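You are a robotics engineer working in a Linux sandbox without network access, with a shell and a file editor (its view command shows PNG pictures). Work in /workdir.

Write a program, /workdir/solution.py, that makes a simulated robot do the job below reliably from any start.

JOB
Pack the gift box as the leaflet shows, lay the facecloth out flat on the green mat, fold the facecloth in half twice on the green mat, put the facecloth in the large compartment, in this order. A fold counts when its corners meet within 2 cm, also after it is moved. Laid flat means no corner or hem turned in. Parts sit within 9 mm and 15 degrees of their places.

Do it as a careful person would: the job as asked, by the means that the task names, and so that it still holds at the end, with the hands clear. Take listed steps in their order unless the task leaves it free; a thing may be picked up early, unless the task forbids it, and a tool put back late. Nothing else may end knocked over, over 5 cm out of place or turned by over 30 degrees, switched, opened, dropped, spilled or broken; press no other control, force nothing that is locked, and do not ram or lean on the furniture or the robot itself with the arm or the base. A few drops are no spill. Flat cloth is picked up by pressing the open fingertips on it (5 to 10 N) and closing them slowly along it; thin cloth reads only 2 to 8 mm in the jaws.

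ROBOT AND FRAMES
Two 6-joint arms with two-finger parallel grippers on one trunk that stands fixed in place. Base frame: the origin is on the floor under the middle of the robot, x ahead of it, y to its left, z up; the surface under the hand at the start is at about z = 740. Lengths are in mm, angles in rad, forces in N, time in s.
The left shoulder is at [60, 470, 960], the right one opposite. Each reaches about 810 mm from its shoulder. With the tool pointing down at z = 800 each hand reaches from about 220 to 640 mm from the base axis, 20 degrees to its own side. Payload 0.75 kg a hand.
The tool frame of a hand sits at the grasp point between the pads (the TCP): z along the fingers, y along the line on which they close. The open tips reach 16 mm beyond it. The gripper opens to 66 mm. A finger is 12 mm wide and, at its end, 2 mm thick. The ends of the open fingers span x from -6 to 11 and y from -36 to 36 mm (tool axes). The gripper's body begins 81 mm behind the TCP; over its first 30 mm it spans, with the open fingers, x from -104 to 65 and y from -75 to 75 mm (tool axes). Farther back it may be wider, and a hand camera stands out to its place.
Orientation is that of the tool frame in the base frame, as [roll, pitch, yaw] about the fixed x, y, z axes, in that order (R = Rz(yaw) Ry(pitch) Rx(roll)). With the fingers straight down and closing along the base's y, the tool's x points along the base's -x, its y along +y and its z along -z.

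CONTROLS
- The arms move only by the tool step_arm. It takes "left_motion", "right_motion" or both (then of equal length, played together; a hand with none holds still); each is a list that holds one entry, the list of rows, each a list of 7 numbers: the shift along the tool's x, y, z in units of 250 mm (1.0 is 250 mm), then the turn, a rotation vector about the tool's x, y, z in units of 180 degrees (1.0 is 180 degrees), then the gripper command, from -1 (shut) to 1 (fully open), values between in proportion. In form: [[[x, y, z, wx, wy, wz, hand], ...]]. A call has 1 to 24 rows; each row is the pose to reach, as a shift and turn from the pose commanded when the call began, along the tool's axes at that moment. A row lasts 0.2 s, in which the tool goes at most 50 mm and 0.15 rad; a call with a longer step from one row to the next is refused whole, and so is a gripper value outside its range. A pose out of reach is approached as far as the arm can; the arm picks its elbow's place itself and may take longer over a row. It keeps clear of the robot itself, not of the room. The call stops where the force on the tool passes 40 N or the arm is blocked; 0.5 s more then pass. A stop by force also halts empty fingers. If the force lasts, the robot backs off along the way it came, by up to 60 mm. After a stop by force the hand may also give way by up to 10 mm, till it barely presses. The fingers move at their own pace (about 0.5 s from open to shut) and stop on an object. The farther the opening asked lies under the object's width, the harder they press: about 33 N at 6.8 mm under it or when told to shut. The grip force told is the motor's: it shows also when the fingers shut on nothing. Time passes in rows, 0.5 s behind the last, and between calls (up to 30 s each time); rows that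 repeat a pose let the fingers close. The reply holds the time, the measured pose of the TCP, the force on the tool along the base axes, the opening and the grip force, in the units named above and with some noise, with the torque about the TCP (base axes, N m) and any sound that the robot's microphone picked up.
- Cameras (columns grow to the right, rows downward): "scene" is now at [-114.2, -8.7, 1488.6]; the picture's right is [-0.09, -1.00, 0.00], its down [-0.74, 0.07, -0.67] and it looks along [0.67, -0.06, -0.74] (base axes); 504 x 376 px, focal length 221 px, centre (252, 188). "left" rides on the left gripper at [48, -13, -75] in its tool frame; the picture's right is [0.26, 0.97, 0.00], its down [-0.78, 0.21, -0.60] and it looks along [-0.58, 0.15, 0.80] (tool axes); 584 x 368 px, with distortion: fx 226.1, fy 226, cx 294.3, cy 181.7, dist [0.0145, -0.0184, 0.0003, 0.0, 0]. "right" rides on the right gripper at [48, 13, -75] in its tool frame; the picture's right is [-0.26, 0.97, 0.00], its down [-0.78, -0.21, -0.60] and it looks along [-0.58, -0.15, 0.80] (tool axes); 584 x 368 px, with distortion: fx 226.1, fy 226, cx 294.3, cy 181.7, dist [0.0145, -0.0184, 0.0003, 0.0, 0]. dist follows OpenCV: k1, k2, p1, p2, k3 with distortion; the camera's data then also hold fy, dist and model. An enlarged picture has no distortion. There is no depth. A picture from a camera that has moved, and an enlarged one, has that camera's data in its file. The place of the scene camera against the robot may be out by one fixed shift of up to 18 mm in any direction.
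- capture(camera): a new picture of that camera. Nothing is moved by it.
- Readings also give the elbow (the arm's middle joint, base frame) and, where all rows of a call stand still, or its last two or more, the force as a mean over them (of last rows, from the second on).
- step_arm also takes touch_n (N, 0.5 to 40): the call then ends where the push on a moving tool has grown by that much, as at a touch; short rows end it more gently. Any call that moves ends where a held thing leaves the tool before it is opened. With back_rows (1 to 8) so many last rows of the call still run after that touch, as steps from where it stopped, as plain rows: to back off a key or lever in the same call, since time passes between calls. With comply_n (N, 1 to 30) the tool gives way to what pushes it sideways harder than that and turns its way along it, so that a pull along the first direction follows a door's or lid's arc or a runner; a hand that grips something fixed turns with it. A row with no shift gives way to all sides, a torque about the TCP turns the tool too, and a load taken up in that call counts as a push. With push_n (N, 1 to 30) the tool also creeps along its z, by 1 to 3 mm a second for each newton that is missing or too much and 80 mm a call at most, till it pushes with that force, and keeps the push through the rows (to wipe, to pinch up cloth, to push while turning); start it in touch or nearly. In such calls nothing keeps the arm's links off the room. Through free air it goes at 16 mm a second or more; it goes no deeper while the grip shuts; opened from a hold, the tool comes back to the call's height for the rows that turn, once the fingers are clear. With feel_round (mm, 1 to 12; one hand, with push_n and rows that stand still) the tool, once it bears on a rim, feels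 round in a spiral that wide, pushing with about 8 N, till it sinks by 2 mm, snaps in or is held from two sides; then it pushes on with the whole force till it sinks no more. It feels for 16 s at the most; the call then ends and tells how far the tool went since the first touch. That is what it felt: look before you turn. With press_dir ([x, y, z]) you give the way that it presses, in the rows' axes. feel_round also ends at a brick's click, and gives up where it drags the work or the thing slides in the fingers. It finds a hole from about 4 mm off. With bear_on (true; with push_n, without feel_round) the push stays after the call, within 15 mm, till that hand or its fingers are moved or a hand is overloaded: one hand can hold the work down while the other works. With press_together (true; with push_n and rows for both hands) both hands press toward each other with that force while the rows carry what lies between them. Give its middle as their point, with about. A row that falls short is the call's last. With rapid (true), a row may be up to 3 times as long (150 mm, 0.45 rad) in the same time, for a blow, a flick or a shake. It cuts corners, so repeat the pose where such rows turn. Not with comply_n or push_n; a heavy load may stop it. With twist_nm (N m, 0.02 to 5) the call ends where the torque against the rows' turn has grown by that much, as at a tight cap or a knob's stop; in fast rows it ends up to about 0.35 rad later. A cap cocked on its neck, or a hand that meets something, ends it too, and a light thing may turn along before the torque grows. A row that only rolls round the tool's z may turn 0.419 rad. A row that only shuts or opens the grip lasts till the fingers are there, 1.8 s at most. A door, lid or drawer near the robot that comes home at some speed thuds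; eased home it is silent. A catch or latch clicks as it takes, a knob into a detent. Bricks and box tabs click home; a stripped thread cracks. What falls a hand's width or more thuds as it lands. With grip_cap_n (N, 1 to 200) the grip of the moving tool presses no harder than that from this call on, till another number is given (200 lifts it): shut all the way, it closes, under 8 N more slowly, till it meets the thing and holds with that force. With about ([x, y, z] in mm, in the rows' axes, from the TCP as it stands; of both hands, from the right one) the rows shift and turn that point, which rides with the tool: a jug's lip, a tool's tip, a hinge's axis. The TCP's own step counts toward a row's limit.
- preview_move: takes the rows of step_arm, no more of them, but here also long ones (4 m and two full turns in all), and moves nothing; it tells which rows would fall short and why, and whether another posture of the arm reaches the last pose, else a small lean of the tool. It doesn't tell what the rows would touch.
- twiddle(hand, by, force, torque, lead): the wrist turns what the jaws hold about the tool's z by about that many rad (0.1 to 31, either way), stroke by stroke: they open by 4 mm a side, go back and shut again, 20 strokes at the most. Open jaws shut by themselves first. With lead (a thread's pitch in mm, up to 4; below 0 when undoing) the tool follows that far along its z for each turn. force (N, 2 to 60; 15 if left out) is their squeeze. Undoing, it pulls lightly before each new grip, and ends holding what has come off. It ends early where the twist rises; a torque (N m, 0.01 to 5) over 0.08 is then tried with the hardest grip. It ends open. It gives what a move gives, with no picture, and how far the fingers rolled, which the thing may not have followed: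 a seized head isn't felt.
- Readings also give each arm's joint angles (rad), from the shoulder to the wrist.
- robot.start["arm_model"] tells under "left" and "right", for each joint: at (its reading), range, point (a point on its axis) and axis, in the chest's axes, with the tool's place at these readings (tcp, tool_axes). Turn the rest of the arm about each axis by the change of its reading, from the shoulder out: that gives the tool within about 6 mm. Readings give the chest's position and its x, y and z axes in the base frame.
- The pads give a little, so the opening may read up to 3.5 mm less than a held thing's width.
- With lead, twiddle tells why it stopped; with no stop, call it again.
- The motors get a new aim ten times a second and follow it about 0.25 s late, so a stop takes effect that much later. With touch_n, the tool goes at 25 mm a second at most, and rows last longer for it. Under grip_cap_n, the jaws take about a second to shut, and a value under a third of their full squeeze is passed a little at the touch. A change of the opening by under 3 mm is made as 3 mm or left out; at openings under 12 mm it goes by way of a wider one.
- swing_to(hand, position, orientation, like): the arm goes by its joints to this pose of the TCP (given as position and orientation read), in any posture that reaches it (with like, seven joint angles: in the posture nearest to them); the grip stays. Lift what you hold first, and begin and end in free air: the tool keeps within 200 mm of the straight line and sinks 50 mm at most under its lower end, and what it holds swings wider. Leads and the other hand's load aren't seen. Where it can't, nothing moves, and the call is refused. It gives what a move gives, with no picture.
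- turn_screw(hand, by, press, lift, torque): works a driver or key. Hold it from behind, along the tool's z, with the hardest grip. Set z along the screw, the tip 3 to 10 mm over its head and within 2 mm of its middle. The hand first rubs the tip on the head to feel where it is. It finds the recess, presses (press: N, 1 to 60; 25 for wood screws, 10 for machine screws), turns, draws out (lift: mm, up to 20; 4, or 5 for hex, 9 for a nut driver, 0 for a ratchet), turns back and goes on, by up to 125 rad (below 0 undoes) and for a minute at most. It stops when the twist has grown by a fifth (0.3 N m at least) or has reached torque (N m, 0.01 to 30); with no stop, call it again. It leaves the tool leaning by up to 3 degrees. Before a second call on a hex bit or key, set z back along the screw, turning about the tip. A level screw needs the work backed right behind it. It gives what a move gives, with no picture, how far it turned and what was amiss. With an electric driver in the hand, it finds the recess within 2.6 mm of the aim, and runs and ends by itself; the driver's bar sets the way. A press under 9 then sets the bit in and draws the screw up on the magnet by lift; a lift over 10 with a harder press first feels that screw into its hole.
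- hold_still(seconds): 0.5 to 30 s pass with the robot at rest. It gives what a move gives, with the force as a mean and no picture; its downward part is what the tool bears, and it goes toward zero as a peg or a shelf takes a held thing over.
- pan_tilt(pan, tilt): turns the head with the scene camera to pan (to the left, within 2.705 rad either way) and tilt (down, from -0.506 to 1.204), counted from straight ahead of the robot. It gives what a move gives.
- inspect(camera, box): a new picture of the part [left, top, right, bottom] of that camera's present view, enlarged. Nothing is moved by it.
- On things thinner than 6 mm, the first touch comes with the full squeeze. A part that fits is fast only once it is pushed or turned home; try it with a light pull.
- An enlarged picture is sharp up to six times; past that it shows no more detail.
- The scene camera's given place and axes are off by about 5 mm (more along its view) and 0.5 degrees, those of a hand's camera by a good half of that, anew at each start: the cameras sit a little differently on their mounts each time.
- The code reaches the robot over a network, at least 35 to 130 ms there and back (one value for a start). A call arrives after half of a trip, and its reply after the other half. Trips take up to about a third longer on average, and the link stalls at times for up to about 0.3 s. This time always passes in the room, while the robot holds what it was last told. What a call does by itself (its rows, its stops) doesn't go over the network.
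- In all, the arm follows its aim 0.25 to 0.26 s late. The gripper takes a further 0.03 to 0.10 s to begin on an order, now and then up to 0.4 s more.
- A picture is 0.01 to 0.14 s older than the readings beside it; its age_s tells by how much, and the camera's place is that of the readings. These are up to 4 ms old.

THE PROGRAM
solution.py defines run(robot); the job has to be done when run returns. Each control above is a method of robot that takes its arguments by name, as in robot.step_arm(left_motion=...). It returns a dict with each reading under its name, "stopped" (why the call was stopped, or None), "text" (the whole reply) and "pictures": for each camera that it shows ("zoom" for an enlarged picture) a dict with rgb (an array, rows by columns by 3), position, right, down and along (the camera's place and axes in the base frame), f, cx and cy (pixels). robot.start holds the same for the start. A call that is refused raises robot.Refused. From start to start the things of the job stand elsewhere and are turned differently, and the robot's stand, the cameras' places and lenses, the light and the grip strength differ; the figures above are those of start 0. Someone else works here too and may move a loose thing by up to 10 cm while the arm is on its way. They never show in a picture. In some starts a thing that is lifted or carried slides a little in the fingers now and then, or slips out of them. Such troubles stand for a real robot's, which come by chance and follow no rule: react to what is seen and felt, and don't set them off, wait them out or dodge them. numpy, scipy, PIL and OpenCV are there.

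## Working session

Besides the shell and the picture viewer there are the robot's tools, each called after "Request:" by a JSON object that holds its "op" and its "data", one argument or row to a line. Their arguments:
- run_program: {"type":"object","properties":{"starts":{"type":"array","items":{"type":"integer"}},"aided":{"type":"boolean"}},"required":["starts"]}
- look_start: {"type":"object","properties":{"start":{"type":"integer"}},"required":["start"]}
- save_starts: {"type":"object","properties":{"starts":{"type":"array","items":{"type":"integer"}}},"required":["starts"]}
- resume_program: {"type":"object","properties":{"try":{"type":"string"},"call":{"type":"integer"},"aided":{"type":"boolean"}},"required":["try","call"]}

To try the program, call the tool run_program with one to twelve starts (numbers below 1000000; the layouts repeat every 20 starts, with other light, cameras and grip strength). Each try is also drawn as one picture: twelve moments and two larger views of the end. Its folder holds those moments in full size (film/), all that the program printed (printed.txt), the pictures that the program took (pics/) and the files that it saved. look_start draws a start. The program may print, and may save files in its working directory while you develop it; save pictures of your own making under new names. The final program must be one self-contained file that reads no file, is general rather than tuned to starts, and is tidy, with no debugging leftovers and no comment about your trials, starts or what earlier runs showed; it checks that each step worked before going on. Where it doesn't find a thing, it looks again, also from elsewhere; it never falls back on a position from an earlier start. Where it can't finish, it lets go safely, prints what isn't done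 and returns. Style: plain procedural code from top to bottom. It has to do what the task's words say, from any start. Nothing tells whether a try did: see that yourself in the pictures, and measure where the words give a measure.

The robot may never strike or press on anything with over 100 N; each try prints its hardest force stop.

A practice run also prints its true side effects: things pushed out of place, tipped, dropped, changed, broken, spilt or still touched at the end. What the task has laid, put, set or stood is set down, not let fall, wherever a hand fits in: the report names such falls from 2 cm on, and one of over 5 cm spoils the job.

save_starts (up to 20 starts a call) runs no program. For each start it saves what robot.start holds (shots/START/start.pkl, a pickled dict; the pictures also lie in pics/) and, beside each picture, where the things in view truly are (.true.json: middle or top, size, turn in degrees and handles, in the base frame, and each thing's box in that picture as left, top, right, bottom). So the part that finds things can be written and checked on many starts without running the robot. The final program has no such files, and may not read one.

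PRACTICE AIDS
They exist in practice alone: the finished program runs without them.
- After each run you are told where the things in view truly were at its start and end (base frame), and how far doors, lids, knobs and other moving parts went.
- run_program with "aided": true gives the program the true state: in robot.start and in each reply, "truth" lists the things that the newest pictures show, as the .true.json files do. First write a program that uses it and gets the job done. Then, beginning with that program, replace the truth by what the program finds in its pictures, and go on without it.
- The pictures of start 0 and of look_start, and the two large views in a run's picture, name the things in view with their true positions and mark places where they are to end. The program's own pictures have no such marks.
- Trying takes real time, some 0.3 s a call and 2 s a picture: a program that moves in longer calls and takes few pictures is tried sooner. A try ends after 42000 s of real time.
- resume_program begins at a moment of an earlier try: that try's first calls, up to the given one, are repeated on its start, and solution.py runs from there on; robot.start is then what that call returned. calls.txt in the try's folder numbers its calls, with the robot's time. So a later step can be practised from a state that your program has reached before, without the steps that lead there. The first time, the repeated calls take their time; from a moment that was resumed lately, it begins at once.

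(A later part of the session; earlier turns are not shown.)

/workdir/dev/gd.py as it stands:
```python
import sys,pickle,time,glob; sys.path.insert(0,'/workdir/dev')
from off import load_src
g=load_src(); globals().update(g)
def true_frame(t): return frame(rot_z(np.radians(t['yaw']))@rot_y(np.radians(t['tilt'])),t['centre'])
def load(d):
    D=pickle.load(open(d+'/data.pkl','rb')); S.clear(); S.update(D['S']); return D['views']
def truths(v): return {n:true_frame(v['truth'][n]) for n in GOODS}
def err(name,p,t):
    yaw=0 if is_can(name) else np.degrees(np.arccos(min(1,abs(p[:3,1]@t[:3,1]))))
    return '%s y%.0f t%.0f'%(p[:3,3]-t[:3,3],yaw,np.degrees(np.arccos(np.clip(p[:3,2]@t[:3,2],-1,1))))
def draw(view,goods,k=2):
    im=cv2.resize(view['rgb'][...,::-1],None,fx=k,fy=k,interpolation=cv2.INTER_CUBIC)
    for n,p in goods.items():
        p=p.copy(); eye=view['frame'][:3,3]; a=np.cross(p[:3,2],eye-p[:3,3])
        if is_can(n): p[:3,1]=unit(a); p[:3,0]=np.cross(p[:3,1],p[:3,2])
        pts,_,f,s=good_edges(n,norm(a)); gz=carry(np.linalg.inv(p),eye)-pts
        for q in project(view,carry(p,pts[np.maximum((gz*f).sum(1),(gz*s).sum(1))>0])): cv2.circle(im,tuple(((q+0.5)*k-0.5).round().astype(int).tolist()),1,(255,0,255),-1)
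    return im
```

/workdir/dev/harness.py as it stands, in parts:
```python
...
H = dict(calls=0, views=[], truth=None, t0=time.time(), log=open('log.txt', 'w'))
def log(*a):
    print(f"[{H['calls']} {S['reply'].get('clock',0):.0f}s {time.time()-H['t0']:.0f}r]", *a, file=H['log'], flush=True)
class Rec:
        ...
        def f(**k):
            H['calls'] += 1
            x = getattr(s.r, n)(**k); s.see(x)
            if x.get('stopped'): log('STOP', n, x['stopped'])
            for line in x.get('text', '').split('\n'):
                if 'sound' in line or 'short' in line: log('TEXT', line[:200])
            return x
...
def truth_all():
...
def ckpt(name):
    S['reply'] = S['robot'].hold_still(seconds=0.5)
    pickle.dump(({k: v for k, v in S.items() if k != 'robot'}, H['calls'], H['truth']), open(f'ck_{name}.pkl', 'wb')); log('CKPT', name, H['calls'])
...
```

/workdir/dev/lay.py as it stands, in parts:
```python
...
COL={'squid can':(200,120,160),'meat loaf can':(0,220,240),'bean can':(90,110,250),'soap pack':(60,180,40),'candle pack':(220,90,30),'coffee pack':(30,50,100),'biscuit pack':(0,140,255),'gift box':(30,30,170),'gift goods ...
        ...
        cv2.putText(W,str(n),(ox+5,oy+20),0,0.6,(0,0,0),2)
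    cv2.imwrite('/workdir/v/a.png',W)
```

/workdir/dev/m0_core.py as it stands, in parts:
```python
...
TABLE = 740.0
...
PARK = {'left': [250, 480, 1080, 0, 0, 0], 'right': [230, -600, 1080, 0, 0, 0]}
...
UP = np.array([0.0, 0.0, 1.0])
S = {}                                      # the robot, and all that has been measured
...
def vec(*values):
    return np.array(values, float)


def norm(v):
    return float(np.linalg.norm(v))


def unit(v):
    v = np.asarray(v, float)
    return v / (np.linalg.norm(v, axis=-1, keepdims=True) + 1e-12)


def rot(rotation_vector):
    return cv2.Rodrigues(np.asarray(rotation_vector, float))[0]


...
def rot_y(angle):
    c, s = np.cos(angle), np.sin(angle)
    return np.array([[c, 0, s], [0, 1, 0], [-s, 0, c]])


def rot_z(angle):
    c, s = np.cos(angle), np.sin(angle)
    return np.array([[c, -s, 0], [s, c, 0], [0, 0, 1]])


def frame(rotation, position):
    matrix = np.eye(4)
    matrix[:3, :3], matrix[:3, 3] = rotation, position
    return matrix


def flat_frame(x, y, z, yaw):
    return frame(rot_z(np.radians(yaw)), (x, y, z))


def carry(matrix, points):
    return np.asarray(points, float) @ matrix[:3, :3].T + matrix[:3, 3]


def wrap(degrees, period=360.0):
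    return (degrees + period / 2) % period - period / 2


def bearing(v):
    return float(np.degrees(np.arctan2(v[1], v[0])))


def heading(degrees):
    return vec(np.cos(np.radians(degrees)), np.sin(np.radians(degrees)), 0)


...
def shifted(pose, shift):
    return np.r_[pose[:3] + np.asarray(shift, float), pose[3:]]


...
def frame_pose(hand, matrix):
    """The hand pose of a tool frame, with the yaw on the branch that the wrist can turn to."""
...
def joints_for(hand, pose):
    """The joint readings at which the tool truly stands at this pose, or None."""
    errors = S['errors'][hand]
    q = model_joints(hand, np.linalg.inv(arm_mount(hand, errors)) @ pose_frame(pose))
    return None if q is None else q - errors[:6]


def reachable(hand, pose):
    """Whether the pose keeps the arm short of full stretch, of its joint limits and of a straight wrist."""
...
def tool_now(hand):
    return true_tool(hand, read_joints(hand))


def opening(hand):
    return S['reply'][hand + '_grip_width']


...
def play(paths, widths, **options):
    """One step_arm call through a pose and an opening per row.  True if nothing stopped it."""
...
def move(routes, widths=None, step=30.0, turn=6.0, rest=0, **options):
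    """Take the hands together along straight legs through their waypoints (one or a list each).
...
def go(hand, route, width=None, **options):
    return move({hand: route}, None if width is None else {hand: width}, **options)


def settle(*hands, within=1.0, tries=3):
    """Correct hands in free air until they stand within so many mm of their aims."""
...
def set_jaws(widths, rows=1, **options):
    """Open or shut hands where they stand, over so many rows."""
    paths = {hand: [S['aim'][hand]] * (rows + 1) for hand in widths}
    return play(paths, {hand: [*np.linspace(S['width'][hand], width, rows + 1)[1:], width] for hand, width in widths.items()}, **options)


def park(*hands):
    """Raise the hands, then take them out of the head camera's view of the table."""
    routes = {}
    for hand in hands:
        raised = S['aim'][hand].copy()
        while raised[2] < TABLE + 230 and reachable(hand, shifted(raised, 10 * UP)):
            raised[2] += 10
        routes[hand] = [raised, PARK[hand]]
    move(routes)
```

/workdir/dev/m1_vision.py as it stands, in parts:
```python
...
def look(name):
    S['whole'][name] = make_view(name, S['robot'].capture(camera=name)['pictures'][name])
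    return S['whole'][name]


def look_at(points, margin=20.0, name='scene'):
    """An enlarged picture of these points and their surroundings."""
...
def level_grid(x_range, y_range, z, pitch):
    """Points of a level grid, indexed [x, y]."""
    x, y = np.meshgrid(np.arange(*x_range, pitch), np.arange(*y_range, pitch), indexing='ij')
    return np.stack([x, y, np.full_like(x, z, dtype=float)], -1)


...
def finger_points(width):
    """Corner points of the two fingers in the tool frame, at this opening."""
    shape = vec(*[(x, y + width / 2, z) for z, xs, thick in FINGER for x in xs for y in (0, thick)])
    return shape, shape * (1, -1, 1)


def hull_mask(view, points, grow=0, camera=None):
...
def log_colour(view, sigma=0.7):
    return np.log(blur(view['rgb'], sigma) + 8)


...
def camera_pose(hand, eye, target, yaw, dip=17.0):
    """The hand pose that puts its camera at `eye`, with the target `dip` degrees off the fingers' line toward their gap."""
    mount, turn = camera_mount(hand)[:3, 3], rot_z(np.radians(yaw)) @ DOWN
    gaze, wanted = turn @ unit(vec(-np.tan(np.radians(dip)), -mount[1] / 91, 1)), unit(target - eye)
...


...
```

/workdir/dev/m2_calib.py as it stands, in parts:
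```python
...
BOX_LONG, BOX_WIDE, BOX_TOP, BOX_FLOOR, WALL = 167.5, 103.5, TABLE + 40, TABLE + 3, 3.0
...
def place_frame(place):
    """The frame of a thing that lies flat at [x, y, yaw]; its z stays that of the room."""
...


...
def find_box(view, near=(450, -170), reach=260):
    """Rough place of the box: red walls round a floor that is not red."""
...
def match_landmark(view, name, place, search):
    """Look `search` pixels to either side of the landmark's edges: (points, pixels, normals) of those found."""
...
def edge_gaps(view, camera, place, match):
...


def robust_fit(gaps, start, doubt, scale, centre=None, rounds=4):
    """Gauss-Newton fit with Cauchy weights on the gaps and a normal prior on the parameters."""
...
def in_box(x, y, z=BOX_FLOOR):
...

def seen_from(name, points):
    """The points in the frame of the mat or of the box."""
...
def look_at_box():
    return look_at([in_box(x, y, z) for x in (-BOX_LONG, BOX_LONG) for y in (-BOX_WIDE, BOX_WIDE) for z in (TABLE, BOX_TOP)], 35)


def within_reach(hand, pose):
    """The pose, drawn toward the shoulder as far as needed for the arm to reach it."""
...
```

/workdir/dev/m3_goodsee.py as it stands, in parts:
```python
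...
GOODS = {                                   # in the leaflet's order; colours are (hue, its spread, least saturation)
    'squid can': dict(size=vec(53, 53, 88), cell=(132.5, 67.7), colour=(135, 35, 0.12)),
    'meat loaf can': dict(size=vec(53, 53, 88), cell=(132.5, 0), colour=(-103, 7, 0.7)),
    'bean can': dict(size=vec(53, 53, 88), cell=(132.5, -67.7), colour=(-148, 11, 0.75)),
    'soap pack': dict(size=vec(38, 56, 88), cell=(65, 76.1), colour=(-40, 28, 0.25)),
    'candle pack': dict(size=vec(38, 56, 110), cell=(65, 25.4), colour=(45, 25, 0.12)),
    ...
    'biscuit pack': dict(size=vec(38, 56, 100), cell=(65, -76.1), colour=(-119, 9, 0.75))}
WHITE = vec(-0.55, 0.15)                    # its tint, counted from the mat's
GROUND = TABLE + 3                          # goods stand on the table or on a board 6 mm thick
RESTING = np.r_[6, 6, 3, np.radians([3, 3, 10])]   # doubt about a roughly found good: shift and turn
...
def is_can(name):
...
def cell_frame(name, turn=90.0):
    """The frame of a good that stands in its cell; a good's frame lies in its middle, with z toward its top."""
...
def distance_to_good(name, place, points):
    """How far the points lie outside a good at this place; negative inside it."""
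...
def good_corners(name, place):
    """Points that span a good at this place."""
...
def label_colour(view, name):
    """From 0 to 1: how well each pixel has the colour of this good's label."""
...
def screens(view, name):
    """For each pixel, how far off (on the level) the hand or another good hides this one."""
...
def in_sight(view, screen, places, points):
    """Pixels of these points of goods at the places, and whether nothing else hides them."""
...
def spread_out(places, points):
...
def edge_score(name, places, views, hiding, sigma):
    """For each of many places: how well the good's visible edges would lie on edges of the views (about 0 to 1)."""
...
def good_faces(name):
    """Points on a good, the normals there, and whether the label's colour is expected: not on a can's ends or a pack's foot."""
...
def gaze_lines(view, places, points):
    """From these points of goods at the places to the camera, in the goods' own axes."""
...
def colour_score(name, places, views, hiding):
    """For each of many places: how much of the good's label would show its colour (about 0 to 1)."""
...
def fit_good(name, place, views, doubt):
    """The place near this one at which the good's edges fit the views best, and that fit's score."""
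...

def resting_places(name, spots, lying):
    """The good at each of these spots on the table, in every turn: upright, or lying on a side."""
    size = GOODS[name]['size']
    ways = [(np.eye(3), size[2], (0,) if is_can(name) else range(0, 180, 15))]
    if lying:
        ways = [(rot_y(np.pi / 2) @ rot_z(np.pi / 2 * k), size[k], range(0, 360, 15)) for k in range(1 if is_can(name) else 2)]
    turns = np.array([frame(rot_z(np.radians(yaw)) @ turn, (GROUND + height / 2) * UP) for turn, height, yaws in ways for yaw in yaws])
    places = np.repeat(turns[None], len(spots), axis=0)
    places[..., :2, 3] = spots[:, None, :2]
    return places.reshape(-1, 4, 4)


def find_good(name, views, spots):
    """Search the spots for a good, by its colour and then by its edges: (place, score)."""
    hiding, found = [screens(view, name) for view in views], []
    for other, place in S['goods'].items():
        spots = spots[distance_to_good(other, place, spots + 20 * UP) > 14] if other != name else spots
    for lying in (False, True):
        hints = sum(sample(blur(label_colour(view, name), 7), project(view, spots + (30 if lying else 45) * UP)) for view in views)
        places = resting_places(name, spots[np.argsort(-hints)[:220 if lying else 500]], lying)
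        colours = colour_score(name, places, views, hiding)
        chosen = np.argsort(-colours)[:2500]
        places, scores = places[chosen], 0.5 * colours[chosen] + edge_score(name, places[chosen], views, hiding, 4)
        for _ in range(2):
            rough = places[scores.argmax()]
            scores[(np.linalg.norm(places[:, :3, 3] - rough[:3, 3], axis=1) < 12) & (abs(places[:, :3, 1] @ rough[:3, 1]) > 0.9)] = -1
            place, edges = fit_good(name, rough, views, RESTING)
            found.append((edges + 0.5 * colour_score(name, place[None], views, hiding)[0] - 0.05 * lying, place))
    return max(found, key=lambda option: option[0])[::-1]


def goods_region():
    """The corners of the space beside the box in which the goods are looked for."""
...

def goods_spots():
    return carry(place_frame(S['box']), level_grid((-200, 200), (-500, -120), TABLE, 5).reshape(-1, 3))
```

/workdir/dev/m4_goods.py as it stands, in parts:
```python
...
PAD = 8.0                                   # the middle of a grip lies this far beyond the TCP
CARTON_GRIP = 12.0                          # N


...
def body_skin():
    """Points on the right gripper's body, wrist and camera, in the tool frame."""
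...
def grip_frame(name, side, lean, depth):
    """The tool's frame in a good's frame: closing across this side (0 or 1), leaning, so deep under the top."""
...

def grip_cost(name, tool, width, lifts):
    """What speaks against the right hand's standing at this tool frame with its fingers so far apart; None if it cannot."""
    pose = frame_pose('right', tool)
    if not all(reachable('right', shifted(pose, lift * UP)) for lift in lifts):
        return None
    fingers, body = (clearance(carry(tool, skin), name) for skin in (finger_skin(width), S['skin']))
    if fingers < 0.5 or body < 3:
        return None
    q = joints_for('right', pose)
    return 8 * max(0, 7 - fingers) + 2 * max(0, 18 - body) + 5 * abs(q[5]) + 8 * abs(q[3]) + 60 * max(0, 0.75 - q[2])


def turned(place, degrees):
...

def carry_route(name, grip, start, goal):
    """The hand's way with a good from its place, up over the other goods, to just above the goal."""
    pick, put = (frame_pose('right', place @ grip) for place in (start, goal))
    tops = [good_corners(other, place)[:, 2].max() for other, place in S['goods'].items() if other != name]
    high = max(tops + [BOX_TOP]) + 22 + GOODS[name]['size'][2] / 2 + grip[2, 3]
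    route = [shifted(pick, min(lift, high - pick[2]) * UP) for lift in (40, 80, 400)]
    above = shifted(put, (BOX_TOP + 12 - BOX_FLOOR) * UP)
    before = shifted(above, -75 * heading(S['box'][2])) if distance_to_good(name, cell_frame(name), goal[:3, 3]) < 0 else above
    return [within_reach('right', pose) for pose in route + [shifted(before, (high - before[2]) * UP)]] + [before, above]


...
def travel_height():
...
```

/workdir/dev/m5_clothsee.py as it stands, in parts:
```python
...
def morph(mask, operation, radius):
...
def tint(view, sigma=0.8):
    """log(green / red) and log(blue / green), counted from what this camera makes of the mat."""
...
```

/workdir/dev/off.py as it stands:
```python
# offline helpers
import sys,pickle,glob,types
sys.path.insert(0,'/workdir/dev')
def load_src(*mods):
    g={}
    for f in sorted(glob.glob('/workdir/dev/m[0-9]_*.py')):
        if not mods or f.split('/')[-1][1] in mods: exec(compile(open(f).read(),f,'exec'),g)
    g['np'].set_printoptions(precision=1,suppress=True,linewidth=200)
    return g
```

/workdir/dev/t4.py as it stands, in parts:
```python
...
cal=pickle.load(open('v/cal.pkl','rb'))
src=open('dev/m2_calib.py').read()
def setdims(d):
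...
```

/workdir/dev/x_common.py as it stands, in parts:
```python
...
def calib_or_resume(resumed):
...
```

```bash
cd /workdir; python3 - <<'E'
s=open('dev/m3_goodsee.py').read()
s=s.replace('''def resting_places(''','''def squared(name, place):
    """The nearest place at which the good stands or lies level."""
    axes = place[:3, :3].copy()
    if is_can(name) and abs(axes[2, 2]) < 0.7:
        axes[:, 1] = unit(np.cross(UP, axes[:, 2]))
        axes[:, 0] = np.cross(axes[:, 1], axes[:, 2])
    steepest = axes[:, abs(axes[2]).argmax()]
    return frame(rot(np.cross(steepest * np.sign(steepest[2]), UP)) @ axes, place[:3, 3])


def fit_resting(name, place, views):
    """Like fit_good, for a good that most likely rests level."""
    free, free_score = fit_good(name, place, views, RESTING)
    level, score = fit_good(name, squared(name, free), views, RESTING * (0.5, 0.5, 1, 0, 0, 0.4))
    return (level, score) if score > free_score - 0.08 else (free, free_score)


def resting_places(''')
s=s.replace("place, edges = fit_good(name, rough, views, RESTING)","place, edges = fit_resting(name, rough, views)")
s=s[:s.index('def goods_spots')]+'''def table_spots(x_range, y_range):
    return carry(place_frame(S['box']), level_grid(x_range, y_range, TABLE, 5).reshape(-1, 3))


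def follow_box(view):
    """Fit the box anew to a view of the head camera, in case it has been moved; False if it is not seen."""
    for place in (S['box'], None):
        place = find_box(look('scene') if place is None else view, S['box'], 130)[0] if place is None else place
        for search in (14, 9, 5, 3):
            match = match_landmark(view, 'box', place, search)
            place = robust_fit(lambda x: edge_gaps(view, view['frame'], x, match), place, vec(10, 10, 3), search / 4, rounds=3)
        close = np.sum(abs(edge_gaps(view, view['frame'], place, match)) < 0.8)
        log('box', place - S['box'], close, len(match[0]))
        if close > max(45, 0.55 * len(match[0])):
            S['box'] = place if norm(place - S['box']) > 0.8 else S['box']
            return True
    return False


def in_its_cell(name):
    """Whether the good was last seen standing on the floor of its cell."""
    place, cell = S['goods'].get(name), cell_frame(name)
    if place is None or norm(place[:3, 3] - cell[:3, 3]) > 10 or place[2, 2] < np.cos(np.radians(8)):
        return False
    return is_can(name) or abs(place[:3, 1] @ cell[:3, 1]) > np.cos(np.radians(14))


def other_views():
    """Pictures of the goods and the box from the right hand, for what the head camera does not find."""
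    views = []
    for eye, target, yaw in (((-170, -470), (0, -290), 40), ((-230, -190), (20, -290), -20), ((-170, -200), (20, 0), 45)):
        pose = camera_pose('right', in_box(*eye, TABLE + 360), in_box(*target, TABLE + 40), yaw, 24)
        go('right', within_reach('right', pose), 66, step=40, turn=7.5, rest=2)
        views.append(look('right'))
    park('right')
    return views


def survey_goods():
    """With the arms out of the way, bring the places of the box and of all goods up to date."""
    park('right')
    if not follow_box(look_at_box()):
        raise RuntimeError('the gift box was not found again')
    views = [look_at_box(), look_at(goods_region(), 0)]
    lost = {name: None for name in FINDING_ORDER if name not in S['goods']}
    for name, place in list(S['goods'].items()):
        inside = abs(seen_from('box', place[:3, 3])[1]) < BOX_WIDE
        fitted, score = fit_resting(name, place, views[:1] if inside else views[1:])
        log(' fit', name, round(score, 2), fitted[:3, 3] - place[:3, 3])
        if score > (0.3 if inside else 0.42):
            S['goods'][name] = fitted
        else:
            lost[name] = place
    S['goods'] = {name: place for name, place in S['goods'].items() if name not in lost}
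    S['overview'] = views
    for spots in (table_spots((-200, 200), (-500, -120)), table_spots((-200, 260), (-560, 180))):
        for name in [name for name in lost if name not in S['goods']]:
            place, score = find_good(name, views, spots)
            log(' find', name, round(score, 2), place[:3, 3], place[:3, 2])
            if score > 0.5:
                if is_can(name) and lost[name] is not None and abs(place[2, 2]) < 0.5 and (place - lost[name])[:3, 3] @ place[:3, 2] < 0:
                    place = place @ np.diag([1.0, -1, -1, 1])      # a can that topples comes to lie with its top away
                S['goods'][name] = place
        if len(S['goods']) == len(GOODS):
            return
        views = views + other_views()
'''
s=s.replace('''WHITE = vec''','''FINDING_ORDER = ('candle pack', 'soap pack', 'biscuit pack', 'meat loaf can', 'squid can', 'bean can', 'coffee pack')   # plainest colours first
WHITE = vec''')
s=s.replace('''    for place in (S['box'], None):
        place = find_box(look('scene') if place is None else view, S['box'], 130)[0] if place is None else place
''','''    for place in (S['box'], None):
        if place is None:
            view = look_at([in_box(x, y) for x in (-280, 280) for y in (-220, 220)], 0)
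            place = find_box(view, S['box'], 130)[0]
''')
open('dev/m3_goodsee.py','w').write(s)

s=open('dev/m4_goods.py').read()
s=s[:s.index('def carry_route')]+'''def travel_height(load=60.0):
    """The height at which the hand passes over everything, with this much hanging under it."""
    return max([good_corners(name, place)[:, 2].max() for name, place in S['goods'].items()] + [BOX_TOP]) + 25 + load


def rise(pose, height):
    """Waypoints straight up from the pose to this height, as far as the right arm's reach allows."""
    return [within_reach('right', shifted(pose, share * max(0, height - pose[2]) * UP)) for share in (0.33, 0.67, 1)]


def over_goal(goal, grip, height, back=0.0):
    """The hand pose that holds a good so high over the goal, and so far short of it."""
    return shifted(frame_pose('right', goal @ grip), height * UP - back * heading(S['box'][2]))


def carry_route(name, grip, start, goal):
    """The hand's way with a good from its place, over the other goods, to a spot short of the goal."""
    height = travel_height(GOODS[name]['size'][2] / 2 + grip[2, 3])
    last = within_reach('right', over_goal(goal, grip, RIM + 30, 75 * (seen_from('box', goal[:3, 3])[0] > 0)))
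    return rise(frame_pose('right', start @ grip), height) + rise(last, height)[-1:] + [last]


def route_is_reachable(route):
    poses = [a + share * (b - a) for a, b in zip(route, route[1:]) for share in np.linspace(0, 1, 9)]
    return all(joints_for('right', pose) is not None and reachable('right', within_reach('right', pose)) for pose in poses)


def plan_grip(name, goals):
    """The best way to take a good from where it is to one of the goals: (grip, start, goal, width), or None."""
    S['skin'], plans = body_skin(), []
    place = squared(name, S['goods'][name]) if is_can(name) else S['goods'][name]
    starts = [turned(place, angle) for angle in range(0, 360, 15 if is_can(name) else 180)]
    for side, lean, depth in itertools.product((1,) if is_can(name) else (0, 1), range(-72, 73, 6), (26, 20, 15)):
        grip, width = grip_frame(name, side, lean, depth), GOODS[name]['size'][side]
        if distance_to_good(name, np.eye(4), carry(grip, S['skin'])).min() < 6:
            continue
        picks = [(grip_cost(name, start @ grip, min(66, width + 16), 45), k) for k, start in enumerate(starts) if abs((start @ grip)[2, 1]) < 0.25]
        pick_cost, i = min(picks, default=(np.inf, 0))
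        if pick_cost < np.inf:
            put_cost, j = min((grip_cost(name, goal @ grip, width + 5, RIM + 14), k) for k, goal in enumerate(goals))
            plans.append((pick_cost + put_cost + abs(lean) / 3 + 1.5 * (26 - depth) + width / 3, grip, starts[i], goals[j], width))
    for cost, *plan in sorted(plans, key=lambda plan: plan[0]):
        if cost < np.inf and route_is_reachable(carry_route(name, *plan[:3])):
            return plan
    return None


def cell_goals(name):
    return [cell_frame(name, 90 + angle) for angle in range(0, 360, 15 if is_can(name) else 180)]


def spare_goals(name):
    """Places in the large compartment where a good can be stood to be gripped anew."""
    return [flat_frame(*in_box(-60, y, BOX_FLOOR + GOODS[name]['size'][2] / 2), yaw) for y in (-45, 0, 45) for yaw in range(0, 360, 30)]


def holds_good(width):
    return abs(opening('right') - width + 1) < 4 and S['reply']['right_finger_force'] > 4


def pick_up(name, grip, start, width):
    """Hover over a good, see that it is still there, and grip it; returns its place, or None."""
    hover = within_reach('right', over_goal(start, grip, 50))
    go('right', rise(hover, travel_height())[-1:] + [hover], 66, step=40, turn=7.5, rest=1)
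    view = look('right')
    start = fit_resting(name, start, [view, *S['overview']])[0] if not is_can(name) else fit_resting(name, start, [view, *S['overview']])[0]
    score = edge_score(name, start[None], [view], [screens(view, name)], 1.5)[0]
    log('hover', name, round(score, 2), gap_text(name, start))
    if score < 0.3:
        return None
    go('right', within_reach('right', over_goal(start, grip, 42)), min(66, width + 16))
    settle('right', within=1.5, tries=2)
    if not go('right', over_goal(start, grip, 0), step=12, rest=1) or tool_now('right')[2, 3] > S['aim']['right'][2] + 8:
        return None
    for _ in range(4):
        play({'right': [S['aim']['right']] * 5}, {'right': [0] * 5}, grip_cap_n=200 if is_can(name) else CARTON_GRIP)
        if S['reply']['right_finger_force'] > 7:
            break
    log('gripped', opening('right'), S['reply']['right_finger_force'])
    return start if holds_good(width) else None


def grip_seen(name, grip):
    """Measure how the good lies in the hand, with the hand's camera and the head's; None if it is not seen there."""
    place = tool_now('right') @ np.linalg.inv(grip)
    views = [look('right'), look_at(good_corners(name, place), 50)]
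    views[1]['hand'] = [carry(tool_now('right'), finger) for finger in finger_points(opening('right'))]
    for doubt in (3, 8, 16):
        fitted, score = fit_good(name, place, views, np.r_[[doubt] * 3, np.radians([doubt, doubt, 2])])
        log('  seen', doubt, round(score, 2), fitted[:3, 3] - place[:3, 3], 'err', gap_text(name, fitted))
        if score > 0.36:
            S['goods'][name] = fitted
            return np.linalg.inv(fitted) @ tool_now('right')
    return None


def set_down(name, grip, goal, width):
    """Line the held good up over the goal and lower it to the box's floor; True once it stands there."""
    for _ in range(3):
        for height in (RIM + 12, RIM + 5):
            before, grip = grip, grip_seen(name, grip)
            if grip is None or not holds_good(width):
                return False
            go('right', within_reach('right', over_goal(goal, grip, height)), step=15)
            settle('right', within=1, tries=2)
        go('right', over_goal(goal, grip, RIM - 12), step=6, rest=1)
        if tool_now('right')[2, 3] < S['aim']['right'][2] + 5:
            go('right', over_goal(goal, grip, -1.5), step=8, rest=1)
            seen = grip_seen(name, grip)
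            gap = (tool_now('right') @ np.linalg.inv(grip if seen is None else seen))[:3, 3] - goal[:3, 3]
            log('  down', gap, tool_now('right')[:3, 3] - S['aim']['right'][:3])
            if norm(gap[:2]) < 8 and gap[2] < 6:
                return True
        go('right', within_reach('right', over_goal(goal, grip, RIM + 15)), step=10)
    return False


def let_good_go(width):
    """Open just enough to come free, and rise."""
    set_jaws({'right': min(66, width + 6)}, grip_cap_n=200)
    go('right', rise(S['aim']['right'], S['aim']['right'][2] + 60), step=15)


def lower_again(name, grip, place):
    """Take a good that is still in the hand back to a place, and lower it until it stands."""
    height = travel_height(GOODS[name]['size'][2] / 2 + grip[2, 3])
    go('right', rise(S['aim']['right'], height) + rise(over_goal(place, grip, 0), height)[::-1])
    go('right', over_goal(place, grip, -2), step=8, touch_n=10)
    S['goods'][name] = place


def move_good(name):
    """One try at taking a good to its cell, or else to a spot from where it can be."""
    plan = plan_grip(name, cell_goals(name)) or plan_grip(name, spare_goals(name))
    if plan is None:
        raise RuntimeError(f'no way was found to grip the {name}')
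    grip, start, goal, width = plan
    start = pick_up(name, grip, start, width)
    if start is not None:
        route, box = carry_route(name, grip, start, goal), place_frame(S['box'])
        go('right', route[0], step=15) and go('right', route[1:], rest=1)
        if holds_good(width) and follow_box(look_at_box()):
            goal = place_frame(S['box']) @ np.linalg.inv(box) @ goal
            if grip_cost(name, goal @ grip, width + 5, RIM + 5) < np.inf and set_down(name, grip, goal, width):
                S['goods'][name] = goal
                return let_good_go(width)
        if holds_good(width):
            lower_again(name, grip, start)
    let_good_go(width + 10)


def pack_goods():
    """Put the goods into their cells in the leaflet's order, looking at all of them afresh before each."""
    S['goods'], tries = {}, dict.fromkeys(GOODS, 0)
    while True:
        survey_goods()
        name = next((name for name in GOODS if not in_its_cell(name)), None)
        if name is None:
            return
        tries[name] += 1
        if tries[name] > 6:
            raise RuntimeError(f'the {name} is not in its cell' if name in S['goods'] else f'the {name} was not found')
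        if name in S['goods']:
            move_good(name)
'''
s=s.replace("start = fit_resting(name, start, [view, *S['overview']])[0] if not is_can(name) else fit_resting(name, start, [view, *S['overview']])[0]","start = fit_resting(name, start, [view, *S['overview']])[0]")
s=s.replace('''def grip_cost(name, tool, width, lifts):
    """What speaks against the right hand's standing at this tool frame with its fingers so far apart; None if it cannot."""
    pose = frame_pose('right', tool)
    if not all(reachable('right', shifted(pose, lift * UP)) for lift in lifts):
        return None''','''def grip_cost(name, tool, width, lift):
    """What speaks against the right hand's coming down by `lift` to this tool frame, with its fingers so far apart."""
    pose = frame_pose('right', tool)
    if not all(reachable('right', shifted(pose, z * UP)) for z in (-3, lift)):
        return np.inf''').replace('''body < 3:
        return None''','''body < 3:
        return np.inf''').replace("8 * max(0, 7 - fingers)","(8 if width < 62 else 8) * max(0, 7 - fingers)".replace("(8 if width < 62 else 8)","8"))
s=s.replace('''CARTON_GRIP = 12.0                          # N''','''CARTON_GRIP = 12.0                          # N
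RIM = BOX_TOP - BOX_FLOOR''')
open('dev/m4_goods.py','w').write(s)

s=open('dev/m0_core.py').read()
a=s.index("        raised = S['aim'][hand].copy()"); b=s.index("    move(routes)",a)
s=s[:a]+'''        lift = max(0, TABLE + 230 - S['aim'][hand][2])
        routes[hand] = [within_reach(hand, shifted(S['aim'][hand], share * lift * UP)) for share in (0.4, 1)] + [PARK[hand]]
'''+s[b:]
open('dev/m0_core.py','w').write(s)
s=open('dev/m2_calib.py').read()
s=s.replace("for z in (TABLE, BOX_TOP)], 35)","for z in (TABLE, BOX_TOP + 55)], 30)")
open('dev/m2_calib.py','w').write(s)
E
cat >> dev/x_common.py <<'E'
def true_frame(t): return frame(rot_z(np.radians(t['yaw'])) @ rot_y(np.radians(t['tilt'])), t['centre'])
def true_good(name): return true_frame(truth_all()[name])
def tagged(tag, f, *a):
    H['tag'] = tag; v = f(*a); H['tag'] = None; return v
def gap_text(name, want):
    if not H['truth']: return ''
    t = true_good(name); d = seen_from('box', t[:3, 3]) - seen_from('box', want[:3, 3])
    yaw = 0 if is_can(name) else wrap(bearing(t[:3, 1]) - bearing(want[:3, 1]), 180)
    return 'd %s y%.0f t%.0f' % (d, yaw, np.degrees(np.arccos(np.clip(t[:3, 2] @ want[:3, 2], -1, 1))))
E
cat > dev/x10.py <<'E'
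def experiment(resumed):
    calib_or_resume(resumed)
    H['tag'] = 'g'
    pack_goods()
    for n in GOODS: log('final', n, gap_text(n, cell_frame(n)))
    print([gap_text(n, cell_frame(n)) for n in GOODS if norm(true_good(n)[:3, 3] - cell_frame(n)[:3, 3]) > 5]); ckpt('goods')
E
dev/b.sh dev/x_common.py dev/x10.py
```

```text
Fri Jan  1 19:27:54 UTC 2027
```

Request:
{"op": "run_program", "data": {
  "starts": [1,2,12,13],
  "aided": true
}}

```text
start 1: the program ran to its end; ended at 249 s after 150 calls; force stops 0; side effects: none; picture: runs/026_start1/film.png
truly, at the start (base frame, mm): gift box middle [451.0, -175.0, 760.0], turned -90.0 degrees; squid can middle [551.0, -353.0, 790.0], turned -120.0 degrees; meat loaf can middle [319.0, -369.0, 790.0], turned 129.0 degrees; bean can middle [417.0, -413.0, 790.0], turned 167.0 degrees; soap pack middle [513.0, -437.0, 790.0], turned 15.0 degrees; candle pack middle [455.0, -528.0, 795.0], turned -26.0 degrees; coffee pack middle [580.0, -443.0, 791.0], turned -88.0 degrees; biscuit pack middle [372.0, -530.0, 790.0], turned 26.0 degrees; facecloth middle [493.0, 79.0, 767.0], its own corners [[404.0, 138.0, 747.0], [523.0, 97.0, 746.0], [498.0, 157.0, 763.0], [429.0, -39.0, 747.0]], 24% lying open; green mat top [456.0, 135.0, 744.0], turned -90.0 degrees; large compartment top [384.0, -175.0, 743.0], turned -90.0 degrees; gift goods board middle [451.0, -395.0, 743.0], turned -90.0 degrees; green mat middle [456.0, 135.0, 742.0], turned -90.0 degrees
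truly, at the end (base frame, mm): gift box middle [451.0, -175.0, 760.0], turned -90.0 degrees; squid can middle [585.0, -108.0, 787.0], turned -104.0 degrees; meat loaf can middle [583.0, -174.0, 787.0], turned 159.0 degrees; bean can middle [417.0, -413.0, 790.0], turned 167.0 degrees; soap pack middle [513.0, -437.0, 790.0], turned 15.0 degrees; candle pack middle [455.0, -528.0, 795.0], turned -26.0 degrees; coffee pack middle [580.0, -443.0, 791.0], turned -88.0 degrees; biscuit pack middle [372.0, -530.0, 790.0], turned 26.0 degrees; facecloth middle [493.0, 79.0, 767.0], its own corners [[404.0, 138.0, 747.0], [523.0, 97.0, 746.0], [498.0, 157.0, 763.0], [429.0, -39.0, 747.0]], 24% lying open; green mat top [456.0, 135.0, 744.0], turned -90.0 degrees; large compartment top [384.0, -175.0, 743.0], turned -90.0 degrees
Traceback (most recent call last):
  File "solution.py", line 1937, in run
    experiment(begin(robot))
    ~~~~~~~~~~^^^^^^^^^^^^^^
  File "solution.py", line 1974, in experiment
    pack_goods()
    ~~~~~~~~~~^^
  File "solution.py", line 1263, in pack_goods
    raise RuntimeError(f'the {name} is not in its cell' if name in S['goods'] else f'the {name} was not found')
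RuntimeError: the bean can is not in its cell

start 2: the program ran to its end; ended at 346 s after 223 calls; force stops 0; side effects: none; picture: runs/026_start2/film.png
truly, at the start (base frame, mm): gift box middle [501.0, -175.0, 760.0], turned -90.0 degrees; squid can middle [601.0, -353.0, 790.0], turned -120.0 degrees; meat loaf can middle [472.0, -520.0, 784.0], turned 63.0 degrees; bean can middle [501.0, -353.0, 790.0], turned -40.0 degrees; soap pack middle [476.0, -425.0, 790.0], turned 91.0 degrees; candle pack middle [372.0, -443.0, 801.0], turned -94.0 degrees; coffee pack middle [630.0, -443.0, 791.0], turned -88.0 degrees; biscuit pack middle [404.0, -361.0, 796.0], turned 4.0 degrees; facecloth middle [467.0, 132.0, 768.0], its own corners [[456.0, 203.0, 762.0], [502.0, 141.0, 746.0], [537.0, 180.0, 763.0], [342.0, 75.0, 754.0]], 22% lying open; green mat top [490.0, 136.0, 744.0], turned -92.0 degrees; large compartment top [434.0, -175.0, 743.0], turned -90.0 degrees; green mat middle [490.0, 136.0, 742.0], turned -92.0 degrees; gift goods board middle [501.0, -395.0, 743.0], turned -90.0 degrees
truly, at the end (base frame, mm): gift box middle [501.0, -175.0, 760.0], turned -90.0 degrees; squid can middle [634.0, -106.0, 787.0], turned -149.0 degrees; meat loaf can middle [638.0, -174.0, 787.0], turned 64.0 degrees; bean can middle [634.0, -240.0, 787.0], turned -71.0 degrees; soap pack middle [567.0, -100.0, 787.0], turned -90.0 degrees; candle pack middle [565.0, -149.0, 798.0], turned -90.0 degrees; coffee pack middle [564.0, -200.0, 788.0], turned -90.0 degrees; biscuit pack middle [404.0, -361.0, 796.0], turned 4.0 degrees; facecloth middle [467.0, 132.0, 768.0], its own corners [[456.0, 203.0, 762.0], [502.0, 141.0, 746.0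], [537.0, 180.0, 763.0], [342.0, 75.0, 754.0]], 22% lying open; green mat top [490.0, 136.0, 744.0], turned -92.0 degrees; large compartment top [434.0, -175.0, 743.0], turned -90.0 degrees
Traceback (most recent call last):
  File "solution.py", line 1937, in run
    experiment(begin(robot))
    ~~~~~~~~~~^^^^^^^^^^^^^^
  File "solution.py", line 1974, in experiment
    pack_goods()
    ~~~~~~~~~~^^
  File "solution.py", line 1265, in pack_goods
    move_good(name)
    ~~~~~~~~~^^^^^^
  File "solution.py", line 1237, in move_good
    raise RuntimeError(f'no way was found to grip the {name}')
RuntimeError: no way was found to grip the meat loaf can

start 12: the program ran to its end; ended at 343 s after 233 calls; force stops 0; side effects: none; picture: runs/026_start12/film.png
truly, at the start (base frame, mm): gift box middle [468.0, -123.0, 760.0], turned -91.0 degrees; squid can middle [551.0, -303.0, 790.0], turned -120.0 degrees; meat loaf can middle [323.0, -312.0, 790.0], turned -44.0 degrees; bean can middle [474.0, -302.0, 790.0], turned 177.0 degrees; soap pack middle [307.0, -480.0, 784.0], turned 123.0 degrees; candle pack middle [322.0, -393.0, 801.0], turned -94.0 degrees; coffee pack middle [580.0, -393.0, 791.0], turned -88.0 degrees; biscuit pack middle [422.0, -499.0, 759.0], turned 72.0 degrees; facecloth middle [488.0, 134.0, 767.0], its own corners [[472.0, 202.0, 769.0], [519.0, 145.0, 746.0], [536.0, 192.0, 775.0], [376.0, 63.0, 747.0]], 24% lying open; green mat top [450.0, 197.0, 744.0], turned -89.0 degrees; large compartment top [401.0, -122.0, 743.0], turned -91.0 degrees; gift goods board middle [451.0, -345.0, 743.0], turned -90.0 degrees; green mat middle [450.0, 197.0, 742.0], turned -89.0 degrees
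truly, at the end (base frame, mm): gift box middle [469.0, -123.0, 760.0], turned -91.0 degrees; squid can middle [598.0, -194.0, 787.0], turned -106.0 degrees; meat loaf can middle [601.0, -125.0, 787.0], turned 15.0 degrees; bean can middle [602.0, -57.0, 787.0], turned -143.0 degrees; soap pack middle [534.0, -51.0, 787.0], turned 89.0 degrees; candle pack middle [533.0, -100.0, 798.0], turned -91.0 degrees; coffee pack middle [531.0, -149.0, 788.0], turned -91.0 degrees; biscuit pack middle [422.0, -499.0, 759.0], turned 72.0 degrees; facecloth middle [488.0, 134.0, 767.0], its own corners [[472.0, 202.0, 769.0], [519.0, 145.0, 746.0], [536.0, 192.0, 775.0], [376.0, 63.0, 747.0]], 24% lying open; green mat top [450.0, 197.0, 744.0], turned -89.0 degrees; large compartment top [401.0, -122.0, 743.0], turned -91.0 degrees
Traceback (most recent call last):
  File "solution.py", line 1937, in run
    experiment(begin(robot))
    ~~~~~~~~~~^^^^^^^^^^^^^^
  File "solution.py", line 1974, in experiment
    pack_goods()
    ~~~~~~~~~~^^
  File "solution.py", line 1265, in pack_goods
    move_good(name)
    ~~~~~~~~~^^^^^^
  File "solution.py", line 1237, in move_good
    raise RuntimeError(f'no way was found to grip the {name}')
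RuntimeError: no way was found to grip the squid can

start 13: the program ran to its end; ended at 392 s after 265 calls; force stops 0; side effects: none; picture: runs/026_start13/film.png
truly, at the start (base frame, mm): gift box middle [501.0, -175.0, 760.0], turned -90.0 degrees; squid can middle [601.0, -353.0, 790.0], turned -120.0 degrees; meat loaf can middle [401.0, -353.0, 790.0], turned -80.0 degrees; bean can middle [476.0, -379.0, 790.0], turned 0.0 degrees; soap pack middle [544.0, -443.0, 790.0], turned -87.0 degrees; candle pack middle [548.0, -583.0, 795.0], turned 170.0 degrees; coffee pack middle [630.0, -443.0, 791.0], turned -88.0 degrees; biscuit pack middle [370.0, -464.0, 796.0], turned -42.0 degrees; facecloth middle [462.0, 120.0, 767.0], its own corners [[453.0, 189.0, 764.0], [496.0, 127.0, 746.0], [525.0, 169.0, 766.0], [347.0, 57.0, 747.0]], 23% lying open; green mat top [491.0, 144.0, 744.0], turned -91.0 degrees; large compartment top [434.0, -175.0, 743.0], turned -90.0 degrees; green mat middle [491.0, 144.0, 742.0], turned -91.0 degrees; gift goods board middle [501.0, -395.0, 743.0], turned -90.0 degrees
truly, at the end (base frame, mm): gift box middle [501.0, -175.0, 760.0], turned -90.0 degrees; squid can middle [629.0, -109.0, 787.0], turned -74.0 degrees; meat loaf can middle [632.0, -174.0, 787.0], turned -67.0 degrees; bean can middle [634.0, -243.0, 787.0], turned 14.0 degrees; soap pack middle [568.0, -98.0, 787.0], turned -90.0 degrees; candle pack middle [566.0, -150.0, 798.0], turned -90.0 degrees; coffee pack middle [565.0, -200.0, 788.0], turned -90.0 degrees; biscuit pack middle [565.0, -248.0, 793.0], turned -89.0 degrees; facecloth middle [462.0, 120.0, 767.0], its own corners [[453.0, 189.0, 764.0], [496.0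, 127.0, 746.0], [525.0, 169.0, 766.0], [347.0, 57.0, 747.0]], 23% lying open; green mat top [491.0, 144.0, 744.0], turned -91.0 degrees; large compartment top [433.0, -175.0, 743.0], turned -90.0 degrees
Traceback (most recent call last):
  File "solution.py", line 1937, in run
    experiment(begin(robot))
    ~~~~~~~~~~^^^^^^^^^^^^^^
  File "solution.py", line 1974, in experiment
    pack_goods()
    ~~~~~~~~~~^^
  File "solution.py", line 1265, in pack_goods
    move_good(name)
    ~~~~~~~~~^^^^^^
  File "solution.py", line 1237, in move_good
    raise RuntimeError(f'no way was found to grip the {name}')
RuntimeError: no way was found to grip the meat loaf can
```

```bash
cd /workdir; f(){ grep -v -E " fit .* 0\.[5-9]|box \[|seen 3 0\.[4-9]|gripped|File|~~|Trace|    [a-z]" runs/026_start$1/log.txt | cut -d']' -f2- | cut -c1-130 | sed 's/  */ /g' | sed -n "$2"; echo; }; f 1 '4,34p'; f 12 '4,12p'; f 13 '11,$p' | grep -v -E "hover|down"; grep -h "box \[" runs/026_start13/log.txt | cut -d']' -f2- | tr '\n' ';' | sed 's/  */ /g'
```

```text
 find candle pack 0.88 [ 456.8 -532.9 795.1] [-0. 0. 1.]
 find soap pack 0.89 [ 521.6 -446.1 783.3] [-0. 0. 1.]
 find biscuit pack 0.87 [ 374.9 -535.9 787.7] [-0. 0. 1.]
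 find meat loaf can 0.84 [ 325.8 -376.3 781.6] [-0. 0. 1.]
 find squid can 0.77 [ 558.4 -360.2 785.4] [-0. 0. 1.]
 find bean can 0.68 [ 425.6 -422.2 781. ] [-0. 0. 1.]
 find coffee pack 0.68 [ 586.7 -451.3 786.7] [-0. 0. 1.]
 hover squid can 0.4 d [-0.6 -0.2 -0.6] y0 t0
 down [ 1.1 -1.1 1. ] [ 1.9 -0.6 2.4]
 fit squid can 0.42 [ 2.8 -1.2 -0.9]
 hover meat loaf can 0.39 d [-0.4 0.1 1. ] y0 t0
 down [-0.1 0.2 1. ] [0.3 0.3 2.7]
 fit meat loaf can 0.42 [ 1.8 0.3 -1.4]
 fit squid can 0.41 [ 1.3 -0.3 -1.1]
 hover bean can 0.18 d [-8.6 6.5 10.3] y0 t0
 fit meat loaf can 0.42 [ 1.5 -0.3 -1.3]
 fit squid can 0.41 [ 1.1 -0.2 -1. ]
 hover bean can 0.29 d [-5.8 3.8 6.5] y0 t0
 fit meat loaf can 0.42 [ 1.6 -0.4 -1.4]
 hover bean can 0.21 d [-6. 4.5 7.1] y0 t0
 fit meat loaf can 0.42 [ 0.2 -0. -0.2]
 fit squid can 0.41 [ 0.2 -0. -0.2]
 hover bean can 0.2 d [-8.8 6.6 10.5] y0 t0
 fit meat loaf can 0.42 [ 0.3 -0.1 -0.3]
 hover bean can 0.19 d [-8.4 6.4 10.2] y0 t0
 fit meat loaf can 0.42 [-0.5 0.1 0.4]
 hover bean can 0.18 d [-10.1 7.6 12. ] y0 t0
 fit meat loaf can 0.43 [ 0.1 -0. -0.2]
RuntimeError: the bean can is not in its cell

 end

 find candle pack 0.89 [ 323.6 -398. 796.4] [-0. 0. 1.]
 find soap pack 0.94 [ 306.7 -484.4 781.7] [-0. 0. 1.]
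 find biscuit pack 0.79 [ 420.9 -503.1 758.6] [-0.3 -1. -0. ]
 find meat loaf can 0.77 [ 326.2 -317. 782.3] [-0. 0. 1.]
 find squid can 0.62 [ 477.8 -307.1 784.2] [-0. 0. 1.]
 find bean can 0.56 [ 551.8 -307. 788.6] [-0. 0. 1.]
 find coffee pack 0.65 [ 585.8 -400.4 784.8] [-0. 0. 1.]
 hover squid can 0.46 d [75.7 0.8 0.7] y0 t0
 down [-1.7 0.4 1.4] [-0.4 1.1 2.8]

 fit squid can 0.41 [-2.4 -1.9 -1.7]
 fit bean can 0.46 [ 2.5 -1.7 -2.7]
 fit meat loaf can 0.4 [ 1.6 -0.3 -1.4]
 fit squid can 0.41 [ 2.5 -0.3 -2.2]
 fit bean can 0.47 [-1.2 0.1 1.7]
 fit meat loaf can 0.4 [ 1.6 -0.3 -1.3]
 fit bean can 0.46 [ 0. -0. 0.]
 fit candle pack 0.4 [ 1.7 -1. -0.8]
 fit soap pack 0.42 [-0. 0.1 0. ]
 fit meat loaf can 0.35 [ 0. 0.2 -0.1]
 fit squid can 0.42 [ 2.1 0.1 -1.7]
 fit bean can 0.46 [0.1 0.2 0. ]
 fit soap pack 0.42 [ 0.3 0. -0.3]
 fit meat loaf can 0.35 [ 1.4 0.4 -0.9]
 fit bean can 0.45 [ 0.4 -0.1 0. ]
 fit coffee pack 0.24 [ 1.5 0.3 -1.7]
 find coffee pack 0.43 [ 359. -448.6 786.7] [0. 0. 1.]
 find coffee pack 0.51 [ 568.9 -197.8 787.9] [ 0. -0. 1.]
 fit candle pack 0.42 [ 0.3 -0. -0.3]
 fit soap pack 0.41 [-0.5 0. 0.4]
 fit meat loaf can 0.35 [ 1.4 -0.2 -1.2]
 fit squid can 0.43 [-1.9 0.3 1.6]
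 fit bean can 0.45 [ 2.7 -1. -2.1]
 find coffee pack 0.22 [ 622.7 -592.5 763.2] [0. 1. 0.]
 find coffee pack 0.57 [ 569.2 -197.8 787.9] [ 0. -0. 1.]
RuntimeError: no way was found to grip the meat loaf can

 end

 box [-0.1 0.1 0. ] 192 209; box [-0.1 0. -0. ] 148 173; box [-0.8 -0. 0.1] 186 203; box [-0.7 0. 0.1] 144 161; box [-0.8 -0. 0.1] 183 202; box [ 0. 0.1 -0. ] 151 175; box [-0. 0. -0.] 176 200; box [ 0.1 -0. -0. ] 124 153; box [ 0.1 -0. -0. ] 173 195; box [ 0.2 0. -0. ] 136 163; box [ 0.2 0.1 -0. ] 153 185; box [0.3 0.2 0. ] 125 159; box [ 0.2 0.2 -0. ] 140 178; box [0.2 0.4 0. ] 113 149; box [0.2 0.2 0. ] 133 164;
```

```bash
cd /workdir/dev; cat >> gd.py <<'E'
def heads(runs):
    for d in [d for r in runs.split(',') for d in sorted(glob.glob('/workdir/runs/%s_*'%r))]:
        V=load(d); vs=[v for v in V if v['tag'] in('head','g') and v['view']['name']=='scene']
        v=vs[0] if vs[0]['tag']=='head' else vs[2]
        S['box']=v['box']; yield d.split('/')[-1],v,{k:x for k,x in v['view'].items() if not(isinstance(k,tuple) or k in GOODS)}
E
cat > t22.py <<'E'
from gd import *
names=list(GOODS); M=[]; rows=[]; px={n:[] for n in names+['bg']}
for d,v,view in heads('025,026'):
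    T=truths(v); S['goods']=T; m=np.zeros((7,7)); t=tint(view)-WHITE; lum=log_colour(view)[...,0]
    bg=hull_mask(view,goods_region()[::2]); 
    for n in names: bg&=~hull_mask(view,good_corners(n,T[n]),4)
    ref=np.percentile(lum[bg],75); px['bg'].append(np.c_[t[bg],lum[bg]-ref][::40])
    for i,n in enumerate(names):
        h=[screens(view,n)]; pts,nr,sg=good_faces(n); p,seen=in_sight(view,h[0],T[n][None],spread_out(T[n][None],pts))
        ok=seen[0]&((unit(gaze_lines(view,T[n][None],pts))[0]*nr).sum(1)>0.2)&(sg>0)
        mk=morph(hull_mask(view,good_corners(n,T[n])),cv2.MORPH_ERODE,2)&(h[0]>norm((T[n][:3,3]-view['frame'][:3,3])[:2]))
        if is_can(n): mk&=~hull_mask(view,good_corners(n,T[n])[1::2],2)
        px[n].append(np.c_[t[mk],lum[mk]-ref][::8])
        for j,k in enumerate(names):
            view['tmp']=label_colour(view,k); keep=view.get(n); view[n]=view['tmp']; m[i,j]=colour_score(n,T[n][None],[view],h)[0]; del view[n]
    M.append(m)
M=np.array(M); np.set_printoptions(precision=2); print('own min',np.einsum('kii->ki',M).min(0),'\nmax\n',M.max(0))
from lay import COL
W=np.full((600,1500,3),255,np.uint8)
for n in ['bg']+names:
    for a,b,l in np.concatenate(px[n]):
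        c=COL.get(n,(0,0,0)); hue=np.degrees(np.arctan2(b,a))%360; s=np.hypot(a,b)
        cv2.circle(W,(int(hue*2.5),int(590-s*300)),0,c,-1)
        if 190<hue<240: cv2.circle(W,(int(1350+l*200),int(590-s*300)),0,c,-1)
for h in range(0,360,30): cv2.putText(W,str(h-360*(h>180)),(int(h*2.5),12),0,0.4,(0,0,0))
for s in(.5,1,1.5): cv2.putText(W,str(s),(900,int(594-s*300)),0,0.4,(0,0,0))
for l in(-2,-1,0): cv2.putText(W,str(l),(1345+l*200,12),0,0.4,(0,0,0))
cv2.imwrite('/workdir/v/a.png',W)
# apparent size
for n in names:
    best=[]; size=GOODS[n]['size'].copy()
    data=[(truths(v),view,dict(S)) for d,v,view in heads('025,026')]
    for dw,dh in itertools.product((0,-1,-2),(0,-1.5,-3)):
        GOODS[n]['size']=size+(dw,dw,dh); sc=[]
        for T,view,s in data[::2]:
            S.update(s); S['goods']=T; sc.append(fit_good(n,T[n],[view],np.r_[2,2,0,0,0,0.02])[1])
        best.append((round(np.mean(sc),3),dw,dh))
    GOODS[n]['size']=size; print(n,[(float(a),b,c) for a,b,c in sorted(best)[::-1][:2]],best[0][0])
E
rm -f ../v/a.png; python3 t22.py
```

```text
own min [0.35 0.26 0.18 0.55 0.34 0.22 0.27] 
max
 [[ 0.5   0.    0.08 -0.    0.03  0.1   0.  ]
 [ 0.04  0.44  0.    0.04  0.02  0.08  0.2 ]
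 [ 0.11  0.02  0.33  0.   -0.    0.4   0.12]
 [ 0.    0.04  0.    0.71  0.01  0.    0.01]
 [ 0.13  0.    0.    0.01  0.62  0.01  0.01]
 [ 0.06  0.    0.1   0.03  0.    0.3   0.03]
 [ 0.02  0.23  0.08  0.02  0.    0.14  0.51]]
squid can [(0.519, -1, -3), (0.508, -1, 0)] 0.494
meat loaf can [(0.557, -1, -1.5), (0.555, -1, 0)] 0.524
bean can [(0.491, -1, -3), (0.489, -1, -1.5)] 0.452
soap pack [(0.539, 0, -1.5), (0.538, 0, 0)] 0.538
candle pack [(0.541, 0, -1.5), (0.538, 0, -3)] 0.536
coffee pack [(0.488, -1, -1.5), (0.484, -1, 0)] 0.477
biscuit pack [(0.615, 0, 0), (0.613, 0, -3)] 0.615
```

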